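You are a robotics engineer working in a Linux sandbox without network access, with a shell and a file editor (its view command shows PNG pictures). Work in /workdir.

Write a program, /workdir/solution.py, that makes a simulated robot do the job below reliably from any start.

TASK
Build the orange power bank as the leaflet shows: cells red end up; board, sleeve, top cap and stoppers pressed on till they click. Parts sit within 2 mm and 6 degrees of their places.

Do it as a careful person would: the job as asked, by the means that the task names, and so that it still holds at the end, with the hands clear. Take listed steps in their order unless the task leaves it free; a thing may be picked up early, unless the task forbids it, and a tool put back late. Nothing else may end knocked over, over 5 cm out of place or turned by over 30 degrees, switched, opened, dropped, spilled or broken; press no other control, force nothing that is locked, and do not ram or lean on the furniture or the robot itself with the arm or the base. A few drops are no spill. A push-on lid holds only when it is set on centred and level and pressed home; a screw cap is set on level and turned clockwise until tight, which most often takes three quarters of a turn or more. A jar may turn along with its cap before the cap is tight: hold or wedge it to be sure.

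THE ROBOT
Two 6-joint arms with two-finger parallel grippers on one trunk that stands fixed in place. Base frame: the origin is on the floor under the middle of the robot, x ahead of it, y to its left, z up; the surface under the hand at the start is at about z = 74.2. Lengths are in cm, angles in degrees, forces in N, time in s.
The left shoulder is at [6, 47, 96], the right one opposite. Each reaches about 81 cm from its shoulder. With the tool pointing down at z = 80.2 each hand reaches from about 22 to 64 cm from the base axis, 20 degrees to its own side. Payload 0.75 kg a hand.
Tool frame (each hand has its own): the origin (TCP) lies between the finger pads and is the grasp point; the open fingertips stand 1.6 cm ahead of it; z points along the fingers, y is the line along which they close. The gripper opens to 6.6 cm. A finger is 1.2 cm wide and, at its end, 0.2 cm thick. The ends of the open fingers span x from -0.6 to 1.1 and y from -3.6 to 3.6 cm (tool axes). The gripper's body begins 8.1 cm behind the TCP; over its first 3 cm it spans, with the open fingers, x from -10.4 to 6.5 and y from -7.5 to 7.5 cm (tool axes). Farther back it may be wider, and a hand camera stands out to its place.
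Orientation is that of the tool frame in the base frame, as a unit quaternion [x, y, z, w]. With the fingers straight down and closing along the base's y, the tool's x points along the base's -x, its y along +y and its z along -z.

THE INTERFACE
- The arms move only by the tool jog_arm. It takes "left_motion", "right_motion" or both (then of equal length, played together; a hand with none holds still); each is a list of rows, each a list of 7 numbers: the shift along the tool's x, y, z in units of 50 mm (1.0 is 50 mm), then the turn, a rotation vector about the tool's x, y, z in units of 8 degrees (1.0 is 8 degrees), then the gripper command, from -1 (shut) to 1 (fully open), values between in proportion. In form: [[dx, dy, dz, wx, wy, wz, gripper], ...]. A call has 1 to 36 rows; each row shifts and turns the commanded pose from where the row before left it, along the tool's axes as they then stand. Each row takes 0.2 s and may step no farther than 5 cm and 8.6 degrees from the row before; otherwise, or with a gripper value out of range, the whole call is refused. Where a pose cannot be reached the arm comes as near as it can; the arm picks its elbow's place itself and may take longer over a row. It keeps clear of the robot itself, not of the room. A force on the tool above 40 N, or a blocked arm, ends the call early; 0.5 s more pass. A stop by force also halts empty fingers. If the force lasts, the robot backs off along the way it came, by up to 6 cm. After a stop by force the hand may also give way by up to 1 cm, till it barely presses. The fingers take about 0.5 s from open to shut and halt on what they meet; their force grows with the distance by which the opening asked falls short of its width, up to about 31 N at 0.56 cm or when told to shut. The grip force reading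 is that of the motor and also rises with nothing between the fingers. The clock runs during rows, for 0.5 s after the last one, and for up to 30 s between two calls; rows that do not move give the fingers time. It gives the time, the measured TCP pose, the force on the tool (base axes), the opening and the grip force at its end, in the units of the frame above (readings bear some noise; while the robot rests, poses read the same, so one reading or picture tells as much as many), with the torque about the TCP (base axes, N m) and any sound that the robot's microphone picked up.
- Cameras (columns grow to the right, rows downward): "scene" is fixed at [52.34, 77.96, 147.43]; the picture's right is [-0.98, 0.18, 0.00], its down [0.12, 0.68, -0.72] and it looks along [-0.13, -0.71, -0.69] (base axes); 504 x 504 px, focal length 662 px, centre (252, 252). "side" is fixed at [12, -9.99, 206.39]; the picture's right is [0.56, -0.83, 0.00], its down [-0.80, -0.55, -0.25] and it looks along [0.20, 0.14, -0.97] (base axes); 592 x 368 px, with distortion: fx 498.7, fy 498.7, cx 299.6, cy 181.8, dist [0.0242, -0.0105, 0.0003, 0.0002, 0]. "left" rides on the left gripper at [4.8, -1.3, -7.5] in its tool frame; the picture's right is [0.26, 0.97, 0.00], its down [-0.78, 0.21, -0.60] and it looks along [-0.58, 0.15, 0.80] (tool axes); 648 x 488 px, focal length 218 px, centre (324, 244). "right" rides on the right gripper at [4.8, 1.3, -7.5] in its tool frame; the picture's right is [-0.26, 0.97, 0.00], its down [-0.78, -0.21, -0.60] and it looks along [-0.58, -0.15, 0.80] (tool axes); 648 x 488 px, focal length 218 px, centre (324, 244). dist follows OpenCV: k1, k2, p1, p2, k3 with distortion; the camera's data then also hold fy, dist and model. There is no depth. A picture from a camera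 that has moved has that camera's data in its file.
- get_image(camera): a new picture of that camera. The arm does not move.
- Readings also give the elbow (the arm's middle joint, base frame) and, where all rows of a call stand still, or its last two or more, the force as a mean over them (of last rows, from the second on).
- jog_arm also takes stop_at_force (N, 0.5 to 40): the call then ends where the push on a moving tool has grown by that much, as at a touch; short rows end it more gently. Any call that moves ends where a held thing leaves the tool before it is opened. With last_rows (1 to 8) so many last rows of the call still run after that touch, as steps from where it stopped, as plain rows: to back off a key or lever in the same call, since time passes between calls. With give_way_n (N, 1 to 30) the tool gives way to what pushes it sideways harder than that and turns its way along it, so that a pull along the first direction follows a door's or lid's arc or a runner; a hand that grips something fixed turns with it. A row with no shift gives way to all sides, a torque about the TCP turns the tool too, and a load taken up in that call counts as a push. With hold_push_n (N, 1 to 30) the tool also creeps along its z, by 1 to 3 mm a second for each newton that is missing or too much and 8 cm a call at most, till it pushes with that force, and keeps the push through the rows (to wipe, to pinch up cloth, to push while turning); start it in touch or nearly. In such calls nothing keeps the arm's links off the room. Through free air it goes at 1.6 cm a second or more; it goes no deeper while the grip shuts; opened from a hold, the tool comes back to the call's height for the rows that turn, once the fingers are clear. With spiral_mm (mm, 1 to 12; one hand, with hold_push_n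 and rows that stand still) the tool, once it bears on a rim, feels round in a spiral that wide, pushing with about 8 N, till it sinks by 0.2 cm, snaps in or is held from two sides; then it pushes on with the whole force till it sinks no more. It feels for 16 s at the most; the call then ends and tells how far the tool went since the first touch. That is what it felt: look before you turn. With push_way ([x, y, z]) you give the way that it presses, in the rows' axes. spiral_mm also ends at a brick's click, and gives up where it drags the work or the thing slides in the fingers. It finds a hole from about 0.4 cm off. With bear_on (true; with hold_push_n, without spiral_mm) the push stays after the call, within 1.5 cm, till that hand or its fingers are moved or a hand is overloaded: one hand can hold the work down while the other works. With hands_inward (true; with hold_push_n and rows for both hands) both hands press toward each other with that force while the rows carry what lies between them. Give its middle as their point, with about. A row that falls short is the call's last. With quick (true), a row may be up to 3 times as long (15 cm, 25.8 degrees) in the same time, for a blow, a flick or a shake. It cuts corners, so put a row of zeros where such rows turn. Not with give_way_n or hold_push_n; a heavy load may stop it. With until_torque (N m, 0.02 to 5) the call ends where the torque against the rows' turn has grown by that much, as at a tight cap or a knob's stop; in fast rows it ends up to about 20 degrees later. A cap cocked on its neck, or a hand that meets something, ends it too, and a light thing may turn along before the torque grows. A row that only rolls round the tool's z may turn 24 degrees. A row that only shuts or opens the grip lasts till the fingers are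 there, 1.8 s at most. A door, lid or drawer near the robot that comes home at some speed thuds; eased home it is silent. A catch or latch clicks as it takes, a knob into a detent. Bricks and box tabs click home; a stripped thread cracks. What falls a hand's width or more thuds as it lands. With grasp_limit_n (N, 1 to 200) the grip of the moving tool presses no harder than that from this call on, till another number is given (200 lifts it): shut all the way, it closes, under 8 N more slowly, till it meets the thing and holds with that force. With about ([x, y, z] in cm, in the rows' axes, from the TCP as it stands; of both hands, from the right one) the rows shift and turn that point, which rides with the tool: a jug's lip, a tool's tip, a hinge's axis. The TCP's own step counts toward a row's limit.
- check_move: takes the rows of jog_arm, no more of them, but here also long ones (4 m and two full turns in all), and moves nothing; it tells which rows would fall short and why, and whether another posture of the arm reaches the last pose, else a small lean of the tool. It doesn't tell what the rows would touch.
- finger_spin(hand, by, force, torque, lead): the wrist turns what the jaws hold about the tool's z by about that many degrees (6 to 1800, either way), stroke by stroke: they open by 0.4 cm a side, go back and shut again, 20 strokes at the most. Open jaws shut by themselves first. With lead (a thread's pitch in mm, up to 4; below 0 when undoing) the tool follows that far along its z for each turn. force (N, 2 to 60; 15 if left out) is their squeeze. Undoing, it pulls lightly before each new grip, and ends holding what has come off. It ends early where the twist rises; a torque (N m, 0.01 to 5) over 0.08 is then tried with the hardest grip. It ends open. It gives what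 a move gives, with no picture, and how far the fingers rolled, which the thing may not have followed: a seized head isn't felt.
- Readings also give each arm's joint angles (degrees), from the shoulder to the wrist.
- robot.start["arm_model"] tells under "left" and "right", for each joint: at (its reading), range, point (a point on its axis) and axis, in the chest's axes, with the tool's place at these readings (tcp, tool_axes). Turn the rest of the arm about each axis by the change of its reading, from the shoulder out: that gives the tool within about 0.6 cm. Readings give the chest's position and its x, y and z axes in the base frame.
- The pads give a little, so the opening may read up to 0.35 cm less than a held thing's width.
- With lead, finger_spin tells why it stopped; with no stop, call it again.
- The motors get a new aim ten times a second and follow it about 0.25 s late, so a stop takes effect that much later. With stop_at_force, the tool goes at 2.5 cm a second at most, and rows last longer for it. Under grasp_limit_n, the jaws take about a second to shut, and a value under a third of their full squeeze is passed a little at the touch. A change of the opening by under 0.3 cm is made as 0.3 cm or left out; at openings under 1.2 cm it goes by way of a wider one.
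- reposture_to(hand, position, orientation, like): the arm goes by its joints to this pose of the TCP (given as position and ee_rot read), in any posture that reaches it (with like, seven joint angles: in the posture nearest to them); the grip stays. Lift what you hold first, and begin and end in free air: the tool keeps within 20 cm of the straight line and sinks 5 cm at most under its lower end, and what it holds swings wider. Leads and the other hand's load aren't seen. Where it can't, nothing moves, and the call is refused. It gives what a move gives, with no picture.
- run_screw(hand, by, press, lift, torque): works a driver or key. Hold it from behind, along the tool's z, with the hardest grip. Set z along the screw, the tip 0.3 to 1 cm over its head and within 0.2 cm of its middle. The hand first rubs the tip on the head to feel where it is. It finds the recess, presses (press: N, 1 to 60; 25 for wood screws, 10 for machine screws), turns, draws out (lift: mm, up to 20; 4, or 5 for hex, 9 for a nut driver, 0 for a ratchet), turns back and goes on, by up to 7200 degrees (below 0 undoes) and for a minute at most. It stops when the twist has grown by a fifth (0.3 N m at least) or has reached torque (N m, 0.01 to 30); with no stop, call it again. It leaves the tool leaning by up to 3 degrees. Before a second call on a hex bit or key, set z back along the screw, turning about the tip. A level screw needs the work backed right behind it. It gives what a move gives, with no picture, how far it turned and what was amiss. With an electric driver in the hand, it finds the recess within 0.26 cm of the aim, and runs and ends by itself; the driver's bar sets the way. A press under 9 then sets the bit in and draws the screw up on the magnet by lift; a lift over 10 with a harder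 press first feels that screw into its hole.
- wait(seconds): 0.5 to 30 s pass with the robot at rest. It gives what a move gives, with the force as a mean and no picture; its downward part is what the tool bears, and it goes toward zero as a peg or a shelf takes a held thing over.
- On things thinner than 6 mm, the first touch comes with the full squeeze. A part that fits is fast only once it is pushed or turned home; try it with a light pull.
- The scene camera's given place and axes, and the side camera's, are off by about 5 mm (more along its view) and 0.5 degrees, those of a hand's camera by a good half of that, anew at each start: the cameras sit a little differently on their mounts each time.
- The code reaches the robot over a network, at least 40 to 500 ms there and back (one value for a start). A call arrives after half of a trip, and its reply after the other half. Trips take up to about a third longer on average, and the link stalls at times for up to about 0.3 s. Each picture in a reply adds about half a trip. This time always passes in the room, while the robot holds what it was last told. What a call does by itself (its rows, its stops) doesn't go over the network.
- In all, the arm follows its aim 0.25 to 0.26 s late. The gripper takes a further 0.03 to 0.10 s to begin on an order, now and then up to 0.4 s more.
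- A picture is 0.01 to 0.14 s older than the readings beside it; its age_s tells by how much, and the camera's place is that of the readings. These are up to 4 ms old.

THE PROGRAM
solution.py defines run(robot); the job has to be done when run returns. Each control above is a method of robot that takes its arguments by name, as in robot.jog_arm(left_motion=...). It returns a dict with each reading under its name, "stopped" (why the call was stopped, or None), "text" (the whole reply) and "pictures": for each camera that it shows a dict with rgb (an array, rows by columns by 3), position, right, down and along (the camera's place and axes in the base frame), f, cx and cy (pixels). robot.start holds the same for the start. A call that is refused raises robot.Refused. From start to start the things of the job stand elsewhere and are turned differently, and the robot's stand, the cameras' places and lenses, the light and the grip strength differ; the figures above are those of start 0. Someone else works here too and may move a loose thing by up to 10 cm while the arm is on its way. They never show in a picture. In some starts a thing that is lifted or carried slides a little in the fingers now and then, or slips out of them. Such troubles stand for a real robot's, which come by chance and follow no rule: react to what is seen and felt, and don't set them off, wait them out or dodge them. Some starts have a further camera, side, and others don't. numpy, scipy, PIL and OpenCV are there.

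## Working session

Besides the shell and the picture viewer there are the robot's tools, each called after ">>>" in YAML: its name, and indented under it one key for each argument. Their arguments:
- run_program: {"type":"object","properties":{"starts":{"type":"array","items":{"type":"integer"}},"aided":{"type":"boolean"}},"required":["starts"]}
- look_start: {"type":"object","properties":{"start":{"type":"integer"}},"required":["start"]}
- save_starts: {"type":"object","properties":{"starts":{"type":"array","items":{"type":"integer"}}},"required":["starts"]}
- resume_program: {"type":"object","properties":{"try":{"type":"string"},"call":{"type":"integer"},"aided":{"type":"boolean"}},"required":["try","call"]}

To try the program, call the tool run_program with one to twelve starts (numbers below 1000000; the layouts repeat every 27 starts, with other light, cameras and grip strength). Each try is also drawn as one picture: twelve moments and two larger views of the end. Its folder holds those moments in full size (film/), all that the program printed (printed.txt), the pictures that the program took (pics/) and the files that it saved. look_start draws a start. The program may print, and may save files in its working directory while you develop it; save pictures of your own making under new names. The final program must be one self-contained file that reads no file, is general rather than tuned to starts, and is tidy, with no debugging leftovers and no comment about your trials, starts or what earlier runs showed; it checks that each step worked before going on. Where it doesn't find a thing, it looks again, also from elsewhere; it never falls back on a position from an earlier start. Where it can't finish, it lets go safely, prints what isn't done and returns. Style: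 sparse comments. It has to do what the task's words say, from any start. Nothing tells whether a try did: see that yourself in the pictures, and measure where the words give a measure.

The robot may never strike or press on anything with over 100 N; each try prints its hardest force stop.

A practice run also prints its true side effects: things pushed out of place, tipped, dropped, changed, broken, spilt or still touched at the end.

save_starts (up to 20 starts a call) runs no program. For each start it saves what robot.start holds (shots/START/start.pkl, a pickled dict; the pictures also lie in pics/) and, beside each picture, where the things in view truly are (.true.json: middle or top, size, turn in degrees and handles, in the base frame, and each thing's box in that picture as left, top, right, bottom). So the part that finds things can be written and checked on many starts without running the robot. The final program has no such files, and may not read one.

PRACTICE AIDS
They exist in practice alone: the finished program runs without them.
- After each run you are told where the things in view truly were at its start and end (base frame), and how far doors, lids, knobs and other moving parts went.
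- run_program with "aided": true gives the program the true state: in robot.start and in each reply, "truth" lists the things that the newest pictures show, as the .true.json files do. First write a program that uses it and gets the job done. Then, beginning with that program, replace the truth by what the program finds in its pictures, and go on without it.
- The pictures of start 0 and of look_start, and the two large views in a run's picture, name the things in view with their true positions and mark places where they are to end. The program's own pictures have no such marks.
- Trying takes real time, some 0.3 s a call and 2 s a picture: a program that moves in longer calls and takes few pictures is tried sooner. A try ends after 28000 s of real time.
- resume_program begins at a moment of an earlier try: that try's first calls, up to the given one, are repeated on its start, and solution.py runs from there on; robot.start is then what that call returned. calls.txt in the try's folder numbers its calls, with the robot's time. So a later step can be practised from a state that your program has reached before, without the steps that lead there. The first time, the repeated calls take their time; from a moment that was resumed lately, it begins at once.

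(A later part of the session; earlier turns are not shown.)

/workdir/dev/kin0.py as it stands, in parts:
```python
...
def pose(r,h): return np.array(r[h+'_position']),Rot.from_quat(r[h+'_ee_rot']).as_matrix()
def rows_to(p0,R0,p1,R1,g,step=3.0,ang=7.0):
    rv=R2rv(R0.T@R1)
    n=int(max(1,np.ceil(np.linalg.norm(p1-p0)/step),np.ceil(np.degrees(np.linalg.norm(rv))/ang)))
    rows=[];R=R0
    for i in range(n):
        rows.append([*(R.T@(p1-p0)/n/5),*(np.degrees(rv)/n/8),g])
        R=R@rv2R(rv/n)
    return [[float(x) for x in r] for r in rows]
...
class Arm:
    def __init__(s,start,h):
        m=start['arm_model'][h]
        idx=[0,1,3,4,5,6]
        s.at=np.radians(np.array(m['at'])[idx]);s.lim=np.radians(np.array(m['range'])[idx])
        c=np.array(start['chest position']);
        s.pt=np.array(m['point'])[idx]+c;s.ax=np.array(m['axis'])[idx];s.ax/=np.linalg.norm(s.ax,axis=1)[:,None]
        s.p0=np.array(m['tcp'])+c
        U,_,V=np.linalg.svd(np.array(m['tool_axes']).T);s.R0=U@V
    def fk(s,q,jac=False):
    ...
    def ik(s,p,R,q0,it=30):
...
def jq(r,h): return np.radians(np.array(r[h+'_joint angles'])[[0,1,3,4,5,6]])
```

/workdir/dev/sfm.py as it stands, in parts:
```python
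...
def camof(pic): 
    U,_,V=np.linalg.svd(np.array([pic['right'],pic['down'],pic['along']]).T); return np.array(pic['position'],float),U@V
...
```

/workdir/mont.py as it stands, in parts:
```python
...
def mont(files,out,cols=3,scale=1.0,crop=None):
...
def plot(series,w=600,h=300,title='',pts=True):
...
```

>>> run_program:
  starts: [8]
  aided: true

```text
start 8: the program ran to its end; ended at 152 s after 126 calls; force stops 0; side effects: none; picture: runs/008_start8/film.png
truly, at the start (base frame, cm): cell carrier middle [50.4, 9.6, 75.4], turned -52.0 degrees; lithium cell middle [58.8, 39.6, 77.4], turned -142.0 degrees; lithium cell middle [60.2, 33.9, 77.4], turned 102.0 degrees; lithium cell middle [58.5, 22.7, 77.4], turned -37.0 degrees; lithium cell middle [50.6, 40.2, 77.4], turned -23.0 degrees; lithium cell middle [43.0, 32.2, 77.4], turned 161.0 degrees; lithium cell middle [38.7, 16.2, 77.4], turned 135.0 degrees; contact frame middle [39.6, 8.7, 74.8], turned -117.0 degrees; charger board middle [36.3, 0.1, 75.7], turned -99.0 degrees; case sleeve middle [52.7, -2.3, 76.8], turned -55.0 degrees; top cap middle [35.7, 37.3, 74.7], turned 149.0 degrees; dust stopper middle [29.2, 24.6, 74.8], turned 90.0 degrees; dust stopper middle [58.1, 6.2, 74.8], turned -167.0 degrees; upper cover middle [33.5, -14.0, 74.7], turned -90.0 degrees; lower cover middle [33.5, -24.0, 74.7], turned -90.0 degrees; back shell middle [50.5, -14.5, 75.1], turned -90.0 degrees
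truly, at the end (base frame, cm): cell carrier middle [50.4, 9.6, 75.4], turned -52.0 degrees; lithium cell middle [58.8, 39.6, 77.4], turned -142.0 degrees; lithium cell middle [60.2, 33.9, 77.4], turned 102.0 degrees; lithium cell middle [58.5, 22.7, 77.4], turned -37.0 degrees; lithium cell middle [50.6, 40.2, 77.4], turned -23.0 degrees; lithium cell middle [43.0, 32.2, 77.4], turned 161.0 degrees; lithium cell middle [38.7, 16.2, 77.4], turned 135.0 degrees; contact frame middle [39.6, 8.7, 74.8], turned -117.0 degrees; charger board middle [36.3, 0.1, 75.7], turned -99.0 degrees; case sleeve middle [52.7, -2.3, 76.8], turned -55.0 degrees; top cap middle [35.7, 37.3, 74.7], turned 149.0 degrees; dust stopper middle [29.2, 24.6, 74.8], turned 90.0 degrees; dust stopper middle [58.1, 6.2, 74.8], turned -167.0 degrees; upper cover middle [33.5, -14.0, 74.7], turned -90.0 degrees; lower cover middle [33.5, -24.0, 74.7], turned -90.0 degrees; camera window middle [33.0, -31.0, 75.1], turned -90.0 degrees
```

```bash
cd /workdir; cat > /tmp/t.py <<'E'
import sys; sys.path.insert(0,'/workdir/dev')
from sfm import *
np.set_printoptions(precision=2,suppress=True,linewidth=170)
log,st=pickle.load(open(f'runs/008_start8/log.pkl','rb'));A=Arm(st,'left')
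QC=np.degrees([l[0] for l in log]);Q=np.degrees([A.ik(*pose(l[1],'left'),jq(l[1],'left'))[0] for l in log]);Q1=np.degrees([jq(l[1],'left') for l in log])
n=np.arange(len(Q));ims=[]
for j in range(6): ims.append(plot([(n,(QC-Q)[:,j]),(n,(QC-Q1)[:,j])],title=str(j)))
e=np.array([A.fk(l[0])[0]-pose(l[1],'left')[0] for l in log])
for j in range(3): ims.append(plot([(n,e[:,j])],title='xyz'[j]))
mont(ims,'v/a.png',3)
E
python3 /tmp/t.py
```

```text
(no output)
```

View /workdir/v/a.png

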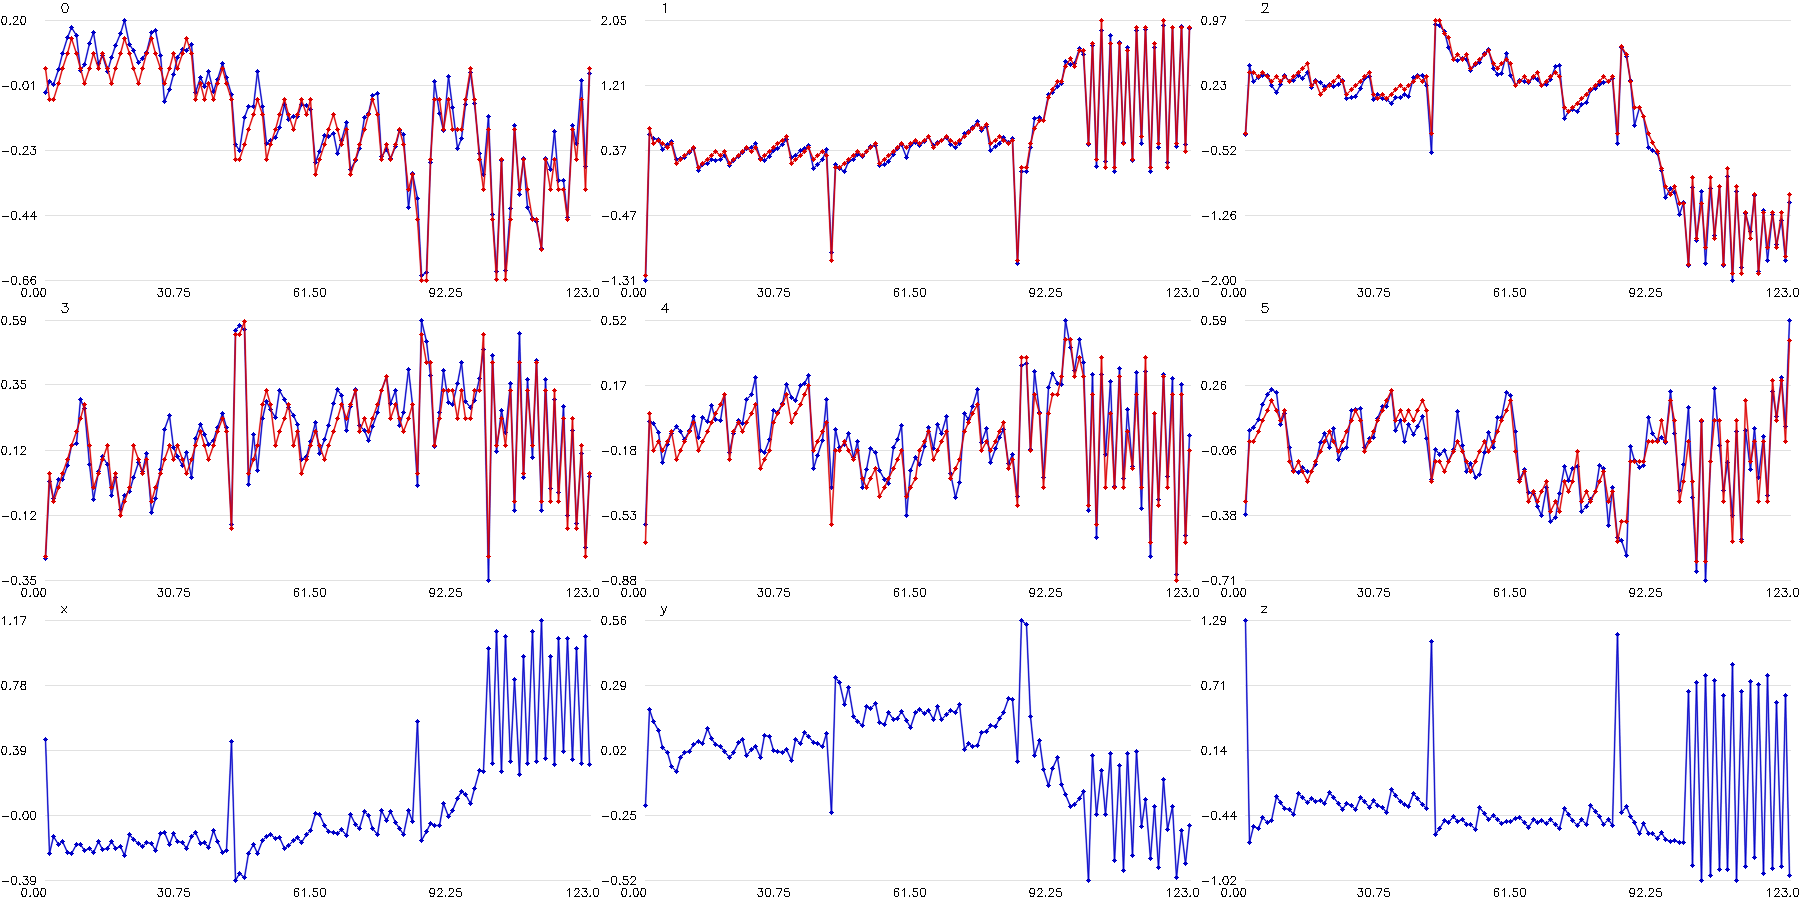

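```bash
cd /workdir; cat >> /tmp/t.py <<'E'
for i in range(2,42): print(Q1[i]-Q1[2],(Q-Q[2])[i],np.array(log[i][1]['left_position'])-log[i-1][1]['left_position'],log[i][1]['left_force'])
import kin0
for i in (88,89,90):
    p0,R0=A.fk(log[i-1][0]);p1,R1=A.fk(log[i][0]);print(np.round(rows_to(p0,R0,p1,R1,1,np.linalg.norm(p1-p0)/11.5)[0],5).tolist(), (p1-p0))
print(e[86:101])
E
python3 /tmp/t.py
```

```text
[0. 0. 0. 0. 0. 0.] [0. 0. 0. 0. 0. 0.] [-0.1   0.05 -0.14] [-0.6, 1.2, 1.0]
[0.  0.  0.1 0.  0.  0. ] [ 0.    0.06  0.   -0.02  0.1   0.01] [-0.03  0.03 -0.05] [1.1, -1.6, 1.7]
[0.  0.1 0.1 0.  0.1 0. ] [-0.    0.24  0.03  0.03  0.31 -0.01] [-0.09  0.06 -0.16] [-0.8, 1.2, 1.6]
[0.  0.2 0.2 0.  0.1 0. ] [-0.    0.23  0.09  0.03  0.26 -0.02] [-0.01  0.01 -0.02] [-0.7, 0.1, 1.5]
[0.  0.2 0.3 0.  0.1 0. ] [0.01 0.24 0.24 0.01 0.25 0.01] [-0.07  0.05 -0.09] [1.8, 0.0, 3.0]
[0.1 0.5 0.3 0.  0.3 0.1] [0.09 0.51 0.37 0.05 0.26 0.07] [-0.13  0.01 -0.28] [-2.0, 1.9, 1.2]
[0.2 0.5 0.4 0.  0.3 0.2] [ 0.26  0.55  0.33 -0.06  0.34  0.28] [-0.07 -0.07 -0.01] [1.3, -0.4, 1.8]
[0.3 0.5 0.4 0.  0.3 0.2] [0.29 0.59 0.29 0.02 0.44 0.28] [-0.04 -0.03 -0.01] [0.7, -1.1, 2.2]
[0.3 0.5 0.5 0.2 0.3 0.5] [0.27 0.58 0.4  0.28 0.44 0.5 ] [-0.09 -0.01 -0.05] [0.9, -0.6, 2.1]
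[0.3 0.5 0.5 0.4 0.3 0.6] [0.28 0.58 0.44 0.45 0.41 0.66] [-0.05 -0.04 -0.02] [-0.1, -0.1, 2.8]
[0.4 0.8 0.5 0.4 0.5 0.6] [0.43 0.91 0.44 0.4  0.57 0.72] [-0.14 -0.02 -0.26] [-3.6, 2.1, -0.1]
[0.4 0.8 0.5 0.4 0.5 0.7] [0.46 0.88 0.52 0.4  0.52 0.75] [-0.03  0.   -0.02] [-0.4, 0.2, 1.8]
[0.5 0.8 0.5 0.4 0.5 0.8] [0.56 0.92 0.49 0.48 0.59 0.82] [-0.08 -0.07 -0.02] [1.5, -1.4, 2.0]
[0.6 0.8 0.8 0.6 0.5 0.8] [0.56 0.91 0.71 0.64 0.55 0.87] [-0.12  0.03 -0.1 ] [0.9, -1.2, 1.5]
[0.6 0.8 0.8 0.6 0.5 0.8] [0.57 0.98 0.69 0.63 0.68 0.89] [-0.03  0.02 -0.04] [1.9, -1.4, 2.2]
[0.6 0.9 1.  0.8 0.5 0.8] [0.58 1.02 0.76 0.79 0.73 0.82] [-0.09  0.   -0.07] [-1.5, 1.6, 1.7]
[0.6 0.9 1.  0.8 0.5 0.8] [0.59 1.01 0.86 0.79 0.65 0.83] [-0.02  0.01 -0.04] [-0.4, 0.9, 1.6]
[0.7 1.1 1.  0.8 0.9 0.8] [0.72 1.2  0.89 0.82 1.01 0.95] [-0.2   0.02 -0.16] [-1.9, 1.8, -0.2]
[0.8 1.1 1.  0.7 0.8 0.9] [0.79 1.18 0.96 0.82 0.95 0.9 ] [-0.05 -0.03 -0.02] [1.5, -0.7, 2.7]
[0.9 1.1 1.  0.8 0.8 1. ] [0.88 1.18 0.98 0.82 0.93 1.11] [-0.05 -0.05 -0.01] [-0.7, -0.1, 0.6]
[0.9 1.1 1.1 0.9 0.9 1. ] [0.92 1.18 0.99 0.9  1.   1.11] [-0.06 -0.02 -0.01] [0.9, -0.8, 2.9]
[0.9 1.1 1.3 0.9 0.9 1. ] [0.95 1.17 1.25 0.89 0.92 1.15] [-0.1   0.06 -0.11] [0.9, -1.0, 2.2]
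[0.9 1.2 1.3 1.1 0.9 1. ] [0.93 1.21 1.28 1.15 0.95 1.02] [-0.07 -0.03 -0.05] [-1.1, 0.7, 1.0]
[1.  1.2 1.3 1.1 0.9 1. ] [0.97 1.21 1.32 1.15 0.9  1.06] [-0.03 -0.02 -0.02] [0.8, -1.0, 2.1]
[1.1 1.4 1.3 1.1 1.3 1.1] [1.11 1.46 1.28 1.09 1.35 1.1 ] [-0.18  0.04 -0.17] [-3.4, 2.8, 0.3]
[1.2 1.4 1.3 1.1 1.3 1.3] [1.31 1.54 1.21 1.   1.41 1.35] [-0.08 -0.1  -0.03] [0.2, -0.5, 1.2]
[1.2 1.4 1.3 1.1 1.3 1.3] [1.32 1.53 1.24 1.   1.38 1.36] [-0.01  0.   -0.01] [1.2, -0.7, 2.7]
[1.2 1.4 1.6 1.2 1.2 1.3] [1.32 1.5  1.56 1.17 1.28 1.4 ] [-0.14  0.05 -0.12] [1.6, 0.4, 1.6]
[1.3 1.4 1.7 1.2 1.2 1.3] [1.31 1.53 1.55 1.25 1.34 1.36] [-0.03  0.   -0.02] [2.0, -1.8, 1.8]
[1.3 1.4 1.7 1.3 1.2 1.3] [1.34 1.52 1.64 1.33 1.34 1.35] [-0.07  0.   -0.04] [-0.3, 0.4, 1.7]
[1.3 1.4 1.8 1.4 1.2 1.3] [1.39 1.51 1.71 1.33 1.29 1.4 ] [-0.04 -0.02 -0.02] [0.9, -1.0, 1.6]
[1.4 1.8 1.8 1.4 1.4 1.3] [1.42 1.79 1.81 1.47 1.41 1.37] [-0.15  0.04 -0.26] [-2.4, 2.2, 0.7]
[1.6 1.8 1.8 1.4 1.4 1.5] [1.63 1.81 1.79 1.38 1.48 1.62] [-0.1  -0.09 -0.01] [-0.3, 1.5, -0.5]
[1.6 1.8 1.8 1.4 1.4 1.5] [1.63 1.8  1.83 1.38 1.44 1.61] [-0.01  0.01 -0.01] [0.6, -0.1, 1.4]
[1.7 1.8 1.9 1.5 1.4 1.6] [1.71 1.83 1.85 1.47 1.48 1.77] [-0.08 -0.05 -0.03] [2.1, -1.3, 1.9]
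[1.7 1.8 1.9 1.6 1.4 1.6] [1.71 1.84 1.92 1.55 1.49 1.73] [-0.05  0.01 -0.04] [1.6, -1.7, 1.7]
[1.8 2.  1.9 1.6 1.8 1.7] [1.83 2.18 1.75 1.59 2.05 1.84] [-0.18  0.02 -0.18] [-3.6, 2.9, 0.3]
[1.8 2.  1.9 1.6 1.8 1.7] [1.83 2.18 1.78 1.59 2.02 1.85] [-0.01  0.   -0.01] [1.2, 0.0, 2.1]
[1.8 2.  2.  1.6 1.8 1.7] [1.83 2.16 1.83 1.59 1.99 1.84] [-0.01  0.01 -0.01] [-0.5, -0.3, 1.9]
[1.9 2.1 2.  1.7 1.8 1.8] [1.93 2.09 2.   1.7  1.82 2.01] [-0.09 -0.06 -0.02] [0.0, -0.4, 0.5]
[0.00774, -0.00083, 0.00619, -0.00376, 0.00904, -0.00133, 1.0] [-0.45 -0.05 -0.39]
[0.00769, -0.00076, 0.00619, -0.00386, 0.009, -0.00134, 1.0] [-0.45 -0.05 -0.38]
[0.00764, -0.00069, 0.0062, -0.00396, 0.00895, -0.00136, 1.0] [-0.46 -0.04 -0.37]
[[-0.1   0.54 -0.37]
 [-0.05  0.17 -0.46]
 [-0.06  0.   -0.5 ]
 [-0.07  0.06 -0.6 ]
 [ 0.07 -0.06 -0.52]
 [-0.01 -0.12 -0.61]
 [ 0.03 -0.05 -0.61]
 [ 0.09 -0.01 -0.65]
 [ 0.14 -0.12 -0.59]
 [ 0.12 -0.16 -0.66]
 [ 0.07 -0.21 -0.67]
 [ 0.16 -0.2  -0.67]
 [ 0.27 -0.18 -0.69]
 [ 0.26 -0.15 -0.69]
 [ 1.   -0.52  0.65]]
```

```bash
cd /workdir; cat > /tmp/t.py <<'E'
import sys; sys.path.insert(0,'/workdir/dev')
from sfm import *
np.set_printoptions(precision=3,suppress=True,linewidth=170)
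for h in ('left','right'):
  o=[]
  for s in range(27):
    st=pickle.load(open(f'shots/{s}/start.pkl','rb'));A=Arm(st,h);p,R,J,ax,pt=A.fk(np.zeros(6),True)
    c=np.array(st['chest position'])
    pr,Rr=pose(st,h);cp,C=camof(st['pictures'][h])
    o.append(np.r_[p-c,R.ravel(),ax.ravel(),(pt-c).ravel(),pr-A.p0,cp-A.p0+c-[0,0,96],(A.R0.T@C).T.ravel(),A.R0.T@(cp-A.p0+c-[0,0,96]),c])
  print(h);print(np.c_[np.mean(o,0).reshape(-1,3),np.std(o,0).reshape(-1,3)].round(4).astype(str))
E
python3 /tmp/t.py | tr -d "'[]"
```

```text
left
11.9492 46.9978 79.9756 0.0099 0.0038 0.0069
 1.0 0.0008 -0.0008 0.0 0.0001 0.0001
 -0.0008 1.0 -0.0 0.0001 0.0 0.0001
 0.0008 0.0 1.0 0.0001 0.0001 0.0
 0.0 0.0 -1.0 0.0 0.0 0.0
 -0.0 1.0 0.0 0.0001 0.0 0.0
 -0.0 1.0 -0.0 0.0001 0.0 0.0
 -0.0 0.0 -1.0 0.0001 0.0 0.0
 0.0 1.0 0.0 0.0001 0.0 0.0
 -0.0 0.0 -1.0 0.0001 0.0001 0.0
 6.0 47.0 -4.8007 0.0 0.0 0.0026
 6.0 47.0 0.0 0.0 0.0 0.0
 11.9549 47.0011 30.0002 0.0035 0.0023 0.0033
 11.9563 46.9997 50.0003 0.0059 0.0027 0.0059
 11.9559 46.9992 60.0011 0.0065 0.003 0.006
 11.9562 46.9987 70.4753 0.008 0.0031 0.0076
 0.0011 -0.0022 -0.0004 0.0162 0.0131 0.0155
 -4.7456 -1.3152 7.47 0.0597 0.0688 0.0181
 0.2558 0.9667 -0.0003 0.0007 0.0002 0.0009
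 -0.7758 0.205 -0.5968 0.0005 0.0009 0.0006
 -0.5769 0.1529 0.8024 0.0007 0.0008 0.0005
 4.8371 -1.2761 -7.4179 0.0575 0.0673 0.0136
 0.0015 -0.0004 96.0007 0.0097 0.0092 0.0102
right
11.9474 -47.0001 79.9738 0.0085 0.0049 0.005
 1.0 -0.0008 -0.0008 0.0 0.0001 0.0001
 0.0008 1.0 -0.0 0.0001 0.0 0.0001
 0.0008 0.0 1.0 0.0001 0.0001 0.0
 0.0 0.0 1.0 0.0 0.0 0.0
 0.0 1.0 0.0 0.0001 0.0 0.0
 0.0 1.0 0.0 0.0001 0.0 0.0
 0.0 0.0 1.0 0.0001 0.0 0.0
 -0.0 1.0 -0.0 0.0001 0.0 0.0
 -0.0 0.0 1.0 0.0001 0.0001 0.0
 6.0 -47.0 -4.8078 0.0 0.0 0.0042
 6.0 -47.0 -0.0 0.0 0.0 0.0
 11.9547 -46.9993 29.9993 0.0034 0.0028 0.0032
 11.9545 -46.9999 49.9995 0.0042 0.0033 0.0033
 11.954 -46.9995 59.9995 0.0059 0.0033 0.0044
 11.9537 -47.0002 70.4744 0.0084 0.003 0.0063
 -0.0026 0.0007 -0.0007 0.0148 0.0121 0.0115
 -4.7615 1.3748 7.4611 0.0728 0.068 0.0646
 -0.2562 0.9666 -0.0004 0.0008 0.0002 0.001
 -0.7757 -0.2058 -0.5967 0.0005 0.0009 0.0006
 -0.5768 -0.1526 0.8025 0.0006 0.0009 0.0005
 4.819 1.2885 -7.4396 0.0753 0.0662 0.0633
 0.0015 -0.0004 96.0007 0.0097 0.0092 0.0102
```

```bash
mkdir -p /workdir/src; cd /workdir; cat > src/a_geom.py <<'E'
"""Builds the orange power bank with a soft, roughly calibrated two-arm robot.

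Lengths are in cm, angles in radians unless a name says otherwise; poses are 4x4 matrices.
"""
import itertools

import cv2
import numpy as np
from scipy.ndimage import gaussian_filter1d
from scipy.optimize import least_squares
from scipy.spatial.transform import Rotation

DEG = np.pi / 180
MAT_Z = 74.2


class Failed(Exception):
    """A step did not work."""


# ---------------------------------------------------------------- geometry

def turn(axis, angle):
    """Pose(s) that turn about the x, y or z axis (0, 1, 2)."""
    angle = np.asarray(angle, float)
    T = np.tile(np.eye(4), angle.shape + (1, 1))
    i, j = (axis + 1) % 3, (axis + 2) % 3
    T[..., i, i] = T[..., j, j] = np.cos(angle)
    T[..., j, i] = np.sin(angle)
    T[..., i, j] = -np.sin(angle)
    return T


def shift(x=0.0, y=0.0, z=0.0):
    v = np.stack(np.broadcast_arrays(x, y, z), -1)
    T = np.tile(np.eye(4), v.shape[:-1] + (1, 1))
    T[..., :3, 3] = v
    return T


def make_pose(position, rotation):
    T = shift(*np.moveaxis(np.asarray(position, float), -1, 0))
    T[..., :3, :3] = rotation
    return T


def twist(v):
    """Pose(s) from a shift and a rotation vector."""
    v = np.asarray(v, float)
    R = Rotation.from_rotvec(v[..., 3:].reshape(-1, 3)).as_matrix()
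    return make_pose(v[..., :3], R.reshape(v.shape[:-1] + (3, 3)))


def untwist(T):
    w = Rotation.from_matrix(T[..., :3, :3].reshape(-1, 3, 3)).as_rotvec()
    return np.concatenate([T[..., :3, 3], w.reshape(T.shape[:-2] + (3,))], -1)


def inv(T):
    R = np.swapaxes(T[..., :3, :3], -1, -2)
    return make_pose(-(R @ T[..., :3, 3:])[..., 0], R)


def apply(T, points):
    return np.asarray(points, float) @ np.swapaxes(T[..., :3, :3], -1, -2) + T[..., None, :3, 3]


def pos(T):
    return T[..., :3, 3]


def yaw_of(T):
    return np.arctan2(T[..., 1, 0], T[..., 0, 0])


def norm(v):
    return np.linalg.norm(v, axis=-1)


def unit(v):
    return v / np.maximum(norm(v), 1e-9)[..., None]


def placed(x, y, z, yaw=0.0):
    return shift(x, y, z) @ turn(2, yaw)


def raised(T, height):
    return shift(z=height) @ T


def gap(A, B):
    """Shift and rotation vector, in the base axes, that lead from pose A to pose B."""
    return untwist(make_pose(pos(B) - pos(A), B[..., :3, :3] @ np.swapaxes(A[..., :3, :3], -1, -2)))


def blend(A, B, t):
    d = np.multiply.outer(t, gap(A, B))
    return make_pose(pos(A) + d[..., :3], twist(d)[..., :3, :3] @ A[:3, :3])


def grid(*axes):
    return np.stack(np.meshgrid(*axes, indexing="ij"), -1).reshape(-1, len(axes))


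def span(half, step):
    return np.arange(-round(half / step), round(half / step) + 1) * step


DOWN = turn(1, np.pi)
E
cat > src/b_kin.py <<'E'
from a_geom import *  #DEV


# ---------------------------------------------------------------- kinematics

JOINTS = [0, 1, 3, 4, 5, 6]


class Kinematics:
    """One arm: its nominal model, and the errors between its readings and its true place."""

    def __init__(self, start, side):
        model = start["arm_model"][side]
        points = np.array(model["point"])[JOINTS]
        axes = np.array(model["axis"])[JOINTS]
        at = np.array(model["at"])[JOINTS] * DEG
        self.limits = np.array(model["range"])[JOINTS] * DEG
        self.sense = np.sign(axes[0, 2])
        self.shoulder = points[1] + np.round(start["chest position"], 1)
        upper = points[2] - points[1]
        self.upper = norm(upper)
        self.crank = np.arctan2(np.cross(axes[1], [0, 0, 1]) @ upper, upper[2]) - at[1]
        self.fore = norm(points[4] - points[2])
        self.hand = norm(model["tcp"] - points[4])
        self.trim = np.eye(4)
        tool = Rotation.from_matrix(np.array(model["tool_axes"]).T).as_matrix()
        self.trim[:3, :3] = self.fk(at)[:3, :3].T @ tool
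        s = self.sense
        axes = [[-0.2560 * s, -0.7757, -0.5768], [0.9667, -0.2054 * s, -0.1527 * s], [0, -0.5968, 0.8024]]
        self.nominal_mount = make_pose([4.825, 1.285 * s, -7.428], Rotation.from_matrix(axes).as_matrix())
        self.set_errors(np.zeros(len(ERROR_SPREAD)))

    def frames(self, q):
        q = np.asarray(q, float)
        base = shift(*self.shoulder) @ turn(2, self.sense * q[..., 0])
        upper = base @ turn(1, q[..., 1] + self.crank)
        elbow = upper @ shift(z=self.upper) @ turn(1, q[..., 2] - self.crank)
        fore = elbow @ shift(z=self.fore) @ turn(2, self.sense * q[..., 3])
        wrist = fore @ turn(1, q[..., 4])
        tool = wrist @ turn(2, self.sense * q[..., 5]) @ shift(z=self.hand) @ self.trim
        return base, upper, elbow, fore, wrist, tool

    def fk(self, q):
        return self.frames(q)[-1]

    def jacobian(self, q):
        frames = self.frames(q)
        axes = np.stack([F[..., :3, k] * (self.sense if k == 2 else 1)
                         for F, k in zip(frames, (2, 1, 1, 2, 1, 2))], -2)
        levers = np.stack([pos(frames[-1]) - pos(F) for F in frames], -2)
        return np.swapaxes(np.concatenate([np.cross(axes, levers), axes], -1), -1, -2)

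    def ik(self, T):
        """Joint angles with the elbow up; NaN where the pose is out of reach."""
        T = T @ inv(self.trim)
        d = pos(T) - self.hand * T[..., :3, 2] - self.shoulder
        azimuth = np.arctan2(d[..., 1], d[..., 0])
        c = (norm(d) ** 2 - self.upper ** 2 - self.fore ** 2) / (2 * self.upper * self.fore)
        bend = np.where(np.abs(c) <= 1, np.arccos(np.clip(c, -1, 1)), np.nan)
        lean = (np.arctan2(norm(d[..., :2]), d[..., 2])
                - np.arctan2(self.fore * np.sin(bend), self.upper + self.fore * np.cos(bend)))
        M = np.swapaxes(turn(2, azimuth) @ turn(1, lean + bend), -1, -2) @ T
        return np.stack([self.sense * azimuth, lean - self.crank, bend + self.crank,
                         self.sense * np.arctan2(M[..., 1, 2], M[..., 0, 2]),
                         np.arccos(np.clip(M[..., 2, 2], -1, 1)),
                         self.sense * np.arctan2(M[..., 2, 1], -M[..., 2, 0])], -1)

    def gravity(self, q):
        """Rough torques (N m) of the arm's own weight on its joints."""
        _, upper, elbow, _, wrist, tool = self.frames(q)
        J = self.jacobian(q)
        masses = ((2, 8.0, (pos(upper) + pos(elbow)) / 2), (3, 7.0, (pos(elbow) + pos(wrist)) / 2),
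                  (6, 8.0, pos(tool @ shift(-1.2, 0, -12))))
        torque = np.zeros(np.shape(q))
        for joints, weight, centre in masses:
            lever = (centre - pos(tool))[..., None]
            rise = J[..., 2, :] + J[..., 3, :] * lever[..., 1, :] - J[..., 4, :] * lever[..., 0, :]
            torque[..., :joints] -= weight * rise[..., :joints] / 100
        return torque

    def set_errors(self, errors):
        self.errors = errors
        self.mount = twist(np.r_[errors[12:15], 0, 0, 0]) @ self.nominal_mount @ twist(np.r_[0, 0, 0, errors[15:18]])

    def slack(self, q):
        return self.errors[:6] + self.errors[6:12] * self.gravity(q)

    def true_pose(self, q):
        return self.fk(q + self.slack(q))

    def readings_for(self, T):
        q = self.ik(T)
        return q - self.slack(q)


# Joint offsets, joint give per N m, shift and turn of the camera on its mount.
ERROR_SPREAD = np.r_[np.array([0.5, 0.7, 0.7, 2.5, 2.5, 2.5, 0.01, 0.1, 0.15, 0.5, 0.5, 0.01]) * DEG,
                     0.2, 0.2, 0.2, np.array([0.3, 0.3, 0.3]) * DEG]
E
cat > dev/cal1.py <<'E'
import os; os.environ['OPENBLAS_NUM_THREADS']='1'
import sys; sys.path[:0]=['/workdir/src','/workdir/dev','/workdir']
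from b_kin import *
import pickle,time, scipy.sparse as sp
np.set_printoptions(precision=3,suppress=True,linewidth=170)
F=218.4
def campose(pic): return make_pose(pic['position'],Rotation.from_matrix(np.array([pic['right'],pic['down'],pic['along']]).T).as_matrix())
def readpose(r,h): return make_pose(r[h+'_position'],Rotation.from_quat(r[h+'_ee_rot']).as_matrix())
def load(run,h='left'):
    L=[l for l in pickle.load(open(f'runs/{run}/log.pkl','rb')) if l['cam']==h];st=pickle.load(open(f'runs/{run}/start.pkl','rb'))
    K=Kinematics(st,h)
    T=np.array([campose(l['pic'])@inv(K.nominal_mount) for l in L]);T2=np.array([readpose(l['read'],h) for l in L])
    g=gap(T,T2);T[:,:3,3]+=g[:,:3].mean(0)
    return L,K,K.ik(T),g
def kba(K,Q,ci,pi,uv,X,spread=ERROR_SPREAD,extra=0,it=25,c0=323.5):
    n=len(spread);x=np.zeros(n);X=X.copy();m=len(X)
    def cams(x):
        K.set_errors(x[:18]);T=K.true_pose(Q)
        if n>18:
            G=K.gravity(Q);T=K.fk(Q+K.slack(Q)+x[21:27]*np.tanh(G/0.03))
            return shift(*x[18:21])@T@K.mount
        return T@K.mount
    for k in range(it):
        C=cams(x);D=np.stack([gap(C,cams(x+np.eye(n)[i]*1e-5))/1e-5 for i in range(n)],-1)
        d=X[pi]-pos(C)[ci];R=C[ci,:3,:3];y=np.einsum('nji,nj->ni',R,d);y[:,2]=np.maximum(y[:,2],1)
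        r=F*y[:,:2]/y[:,2:]+[c0,c0-80]-uv
        Jp=np.zeros((len(r),2,3));Jp[:,0,0]=Jp[:,1,1]=F/y[:,2];Jp[:,:,2]=-F*y[:,:2]/y[:,2:]**2
        JX=Jp@R.transpose(0,2,1);JC=np.concatenate([-JX,np.cross(JX,d[:,None])],2)@D[ci]
        c=max(0.4,20*0.7**k);e=norm(r);w=1/(1+(e/c)**2)/c**2/4
        V=np.zeros((m,3,3));W=np.zeros((m,3,n));gx=np.zeros((m,3))
        np.add.at(V,pi,w[:,None,None]*JX.transpose(0,2,1)@JX);np.add.at(W,pi,w[:,None,None]*JX.transpose(0,2,1)@JC);np.add.at(gx,pi,w[:,None]*np.einsum('nij,ni->nj',JX,r))
        Vi=np.linalg.inv(V+np.eye(3)*1e-3)
        H=np.einsum('n,nij,nik->jk',w,JC,JC,optimize=True)-np.einsum('nij,nik->jk',W,Vi@W,optimize=True)+np.diag(spread**-2)
        g=np.einsum('n,nij,ni->j',w,JC,r)-np.einsum('nij,ni->j',Vi@W,gx)+x/spread**2
        dx=-np.linalg.solve(H,g);x+=dx;X-=np.clip(np.einsum('nij,nj->ni',Vi,gx+W@dx),-3,3)
    return x,X,e,np.sqrt(np.diag(np.linalg.inv(H))),cams(x)
if __name__=='__main__':
  for run in sys.argv[1:]:
    L,K,Q,g=load(run);print(run,g.mean(0),g.std(0))
    P,C,X,ci,pi,uv,e=pickle.load(open(f'runs/{run}/ba_left.pkl','rb'))
    for name,spread in (('base',ERROR_SPREAD),('more',np.r_[ERROR_SPREAD,.01,.01,.01,np.array([.01,.01,.01,.3,.3,.3])*DEG])):
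        x,X2,e,sd,C=kba(K,Q,ci,pi,uv,X,spread)
        print(name,np.percentile(e,[25,50,75]),'\n off',x[:6]/DEG,sd[:6]/DEG,'\n flex',x[6:12]/DEG,sd[6:12]/DEG,'\n mount',x[12:15],x[15:18]/DEG,sd[12:15],sd[15:18]/DEG,x[21:]/DEG)
        good=np.bincount(pi,e<0.6)>=6;Xg=X2[good];m=(Xg[:,0]>25)&(Xg[:,0]<58)&(Xg[:,1]>-30)&(Xg[:,1]<42)&(Xg[:,2]<78)&(Xg[:,2]>73);print(np.histogram(Xg[m,2],np.arange(73.5,77,.1))[0])
        if name=='base': pickle.dump((x,X2,good,C),open(f'runs/{run}/kba.pkl','wb'))
E
timeout 550 python3 dev/cal1.py 006_start0 006_start8
```

```text
006_start0 [-0.021 -0.101  0.012 -0.001  0.     0.001] [0.022 0.02  0.021 0.001 0.001 0.001]
base [0.218 0.561 1.773] 
 off [ 0.001 -0.32   0.058  0.457 -1.368  1.308] [0.331 0.069 0.035 0.005 0.016 0.295] 
 flex [ 0.     0.006  0.011 -0.002  0.025  0.   ] [0.01  0.003 0.008 0.042 0.036 0.01 ] 
 mount [ 0.019 -0.033  0.014] [0.062 0.205 0.136] [0.008 0.025 0.016] [0.008 0.176 0.237] []
[ 0  0  0  0  2  3  1 10 13  8 10 20 17 29 30 28 26 37 16 14  7  3  1  7 27 82 41  6  0  5 16  8  0  1]
more [0.219 0.562 1.778] 
 off [ 0.    -0.329  0.069  0.456 -1.37   1.308] [0.331 0.072 0.037 0.005 0.017 0.295] 
 flex [0.    0.006 0.009 0.06  0.01  0.   ] [0.01  0.003 0.008 0.05  0.037 0.01 ] 
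 mount [ 0.019 -0.033  0.014] [0.063 0.206 0.136] [0.008 0.025 0.016] [0.008 0.176 0.237] [ 0.    -0.     0.    -0.009  0.004  0.008]
[ 0  0  0  0  2  2  1 10 12  9 10 20 17 28 30 30 24 37 16 16  6  3  1  6 28 80 44  6  0  5 15 10  0  1]
006_start8 [ 0.012 -0.094  0.014  0.001 -0.001  0.   ] [0.019 0.016 0.015 0.001 0.001 0.001]
base [0.246 0.676 2.023] 
 off [-0.003  0.223 -0.379  1.819 -1.785 -1.791] [0.358 0.083 0.042 0.005 0.019 0.295] 
 flex [ 0.    -0.002  0.018  0.048 -0.028  0.   ] [0.01  0.004 0.009 0.05  0.044 0.01 ] 
 mount [ 0.054 -0.083  0.042] [0.155 0.133 0.147] [0.009 0.025 0.02 ] [0.009 0.176 0.237] []
[ 0  0  1  2  2 10 28 16  6 11  3  8 15 43 39 32 29 12  4  2  4  3 19 45 34  6  5  1  4 21 17  4  2  0]
more [0.246 0.678 2.025] 
 off [-0.003  0.193 -0.372  1.82  -1.774 -1.793] [0.358 0.086 0.044 0.005 0.02  0.295] 
 flex [ 0.    -0.001  0.017  0.024 -0.023 -0.   ] [0.01  0.004 0.009 0.059 0.044 0.01 ] 
 mount [ 0.053 -0.084  0.038] [0.157 0.134 0.148] [0.009 0.025 0.02 ] [0.009 0.176 0.237] [ 0.     0.    -0.     0.003 -0.003  0.013]
[ 0  0  1  0  3  6 31 13  9 11  4  4 17 42 33 36 33 13  4  4  4  2 16 29 52  8  4  2  2 17 23  4  3  0]
```

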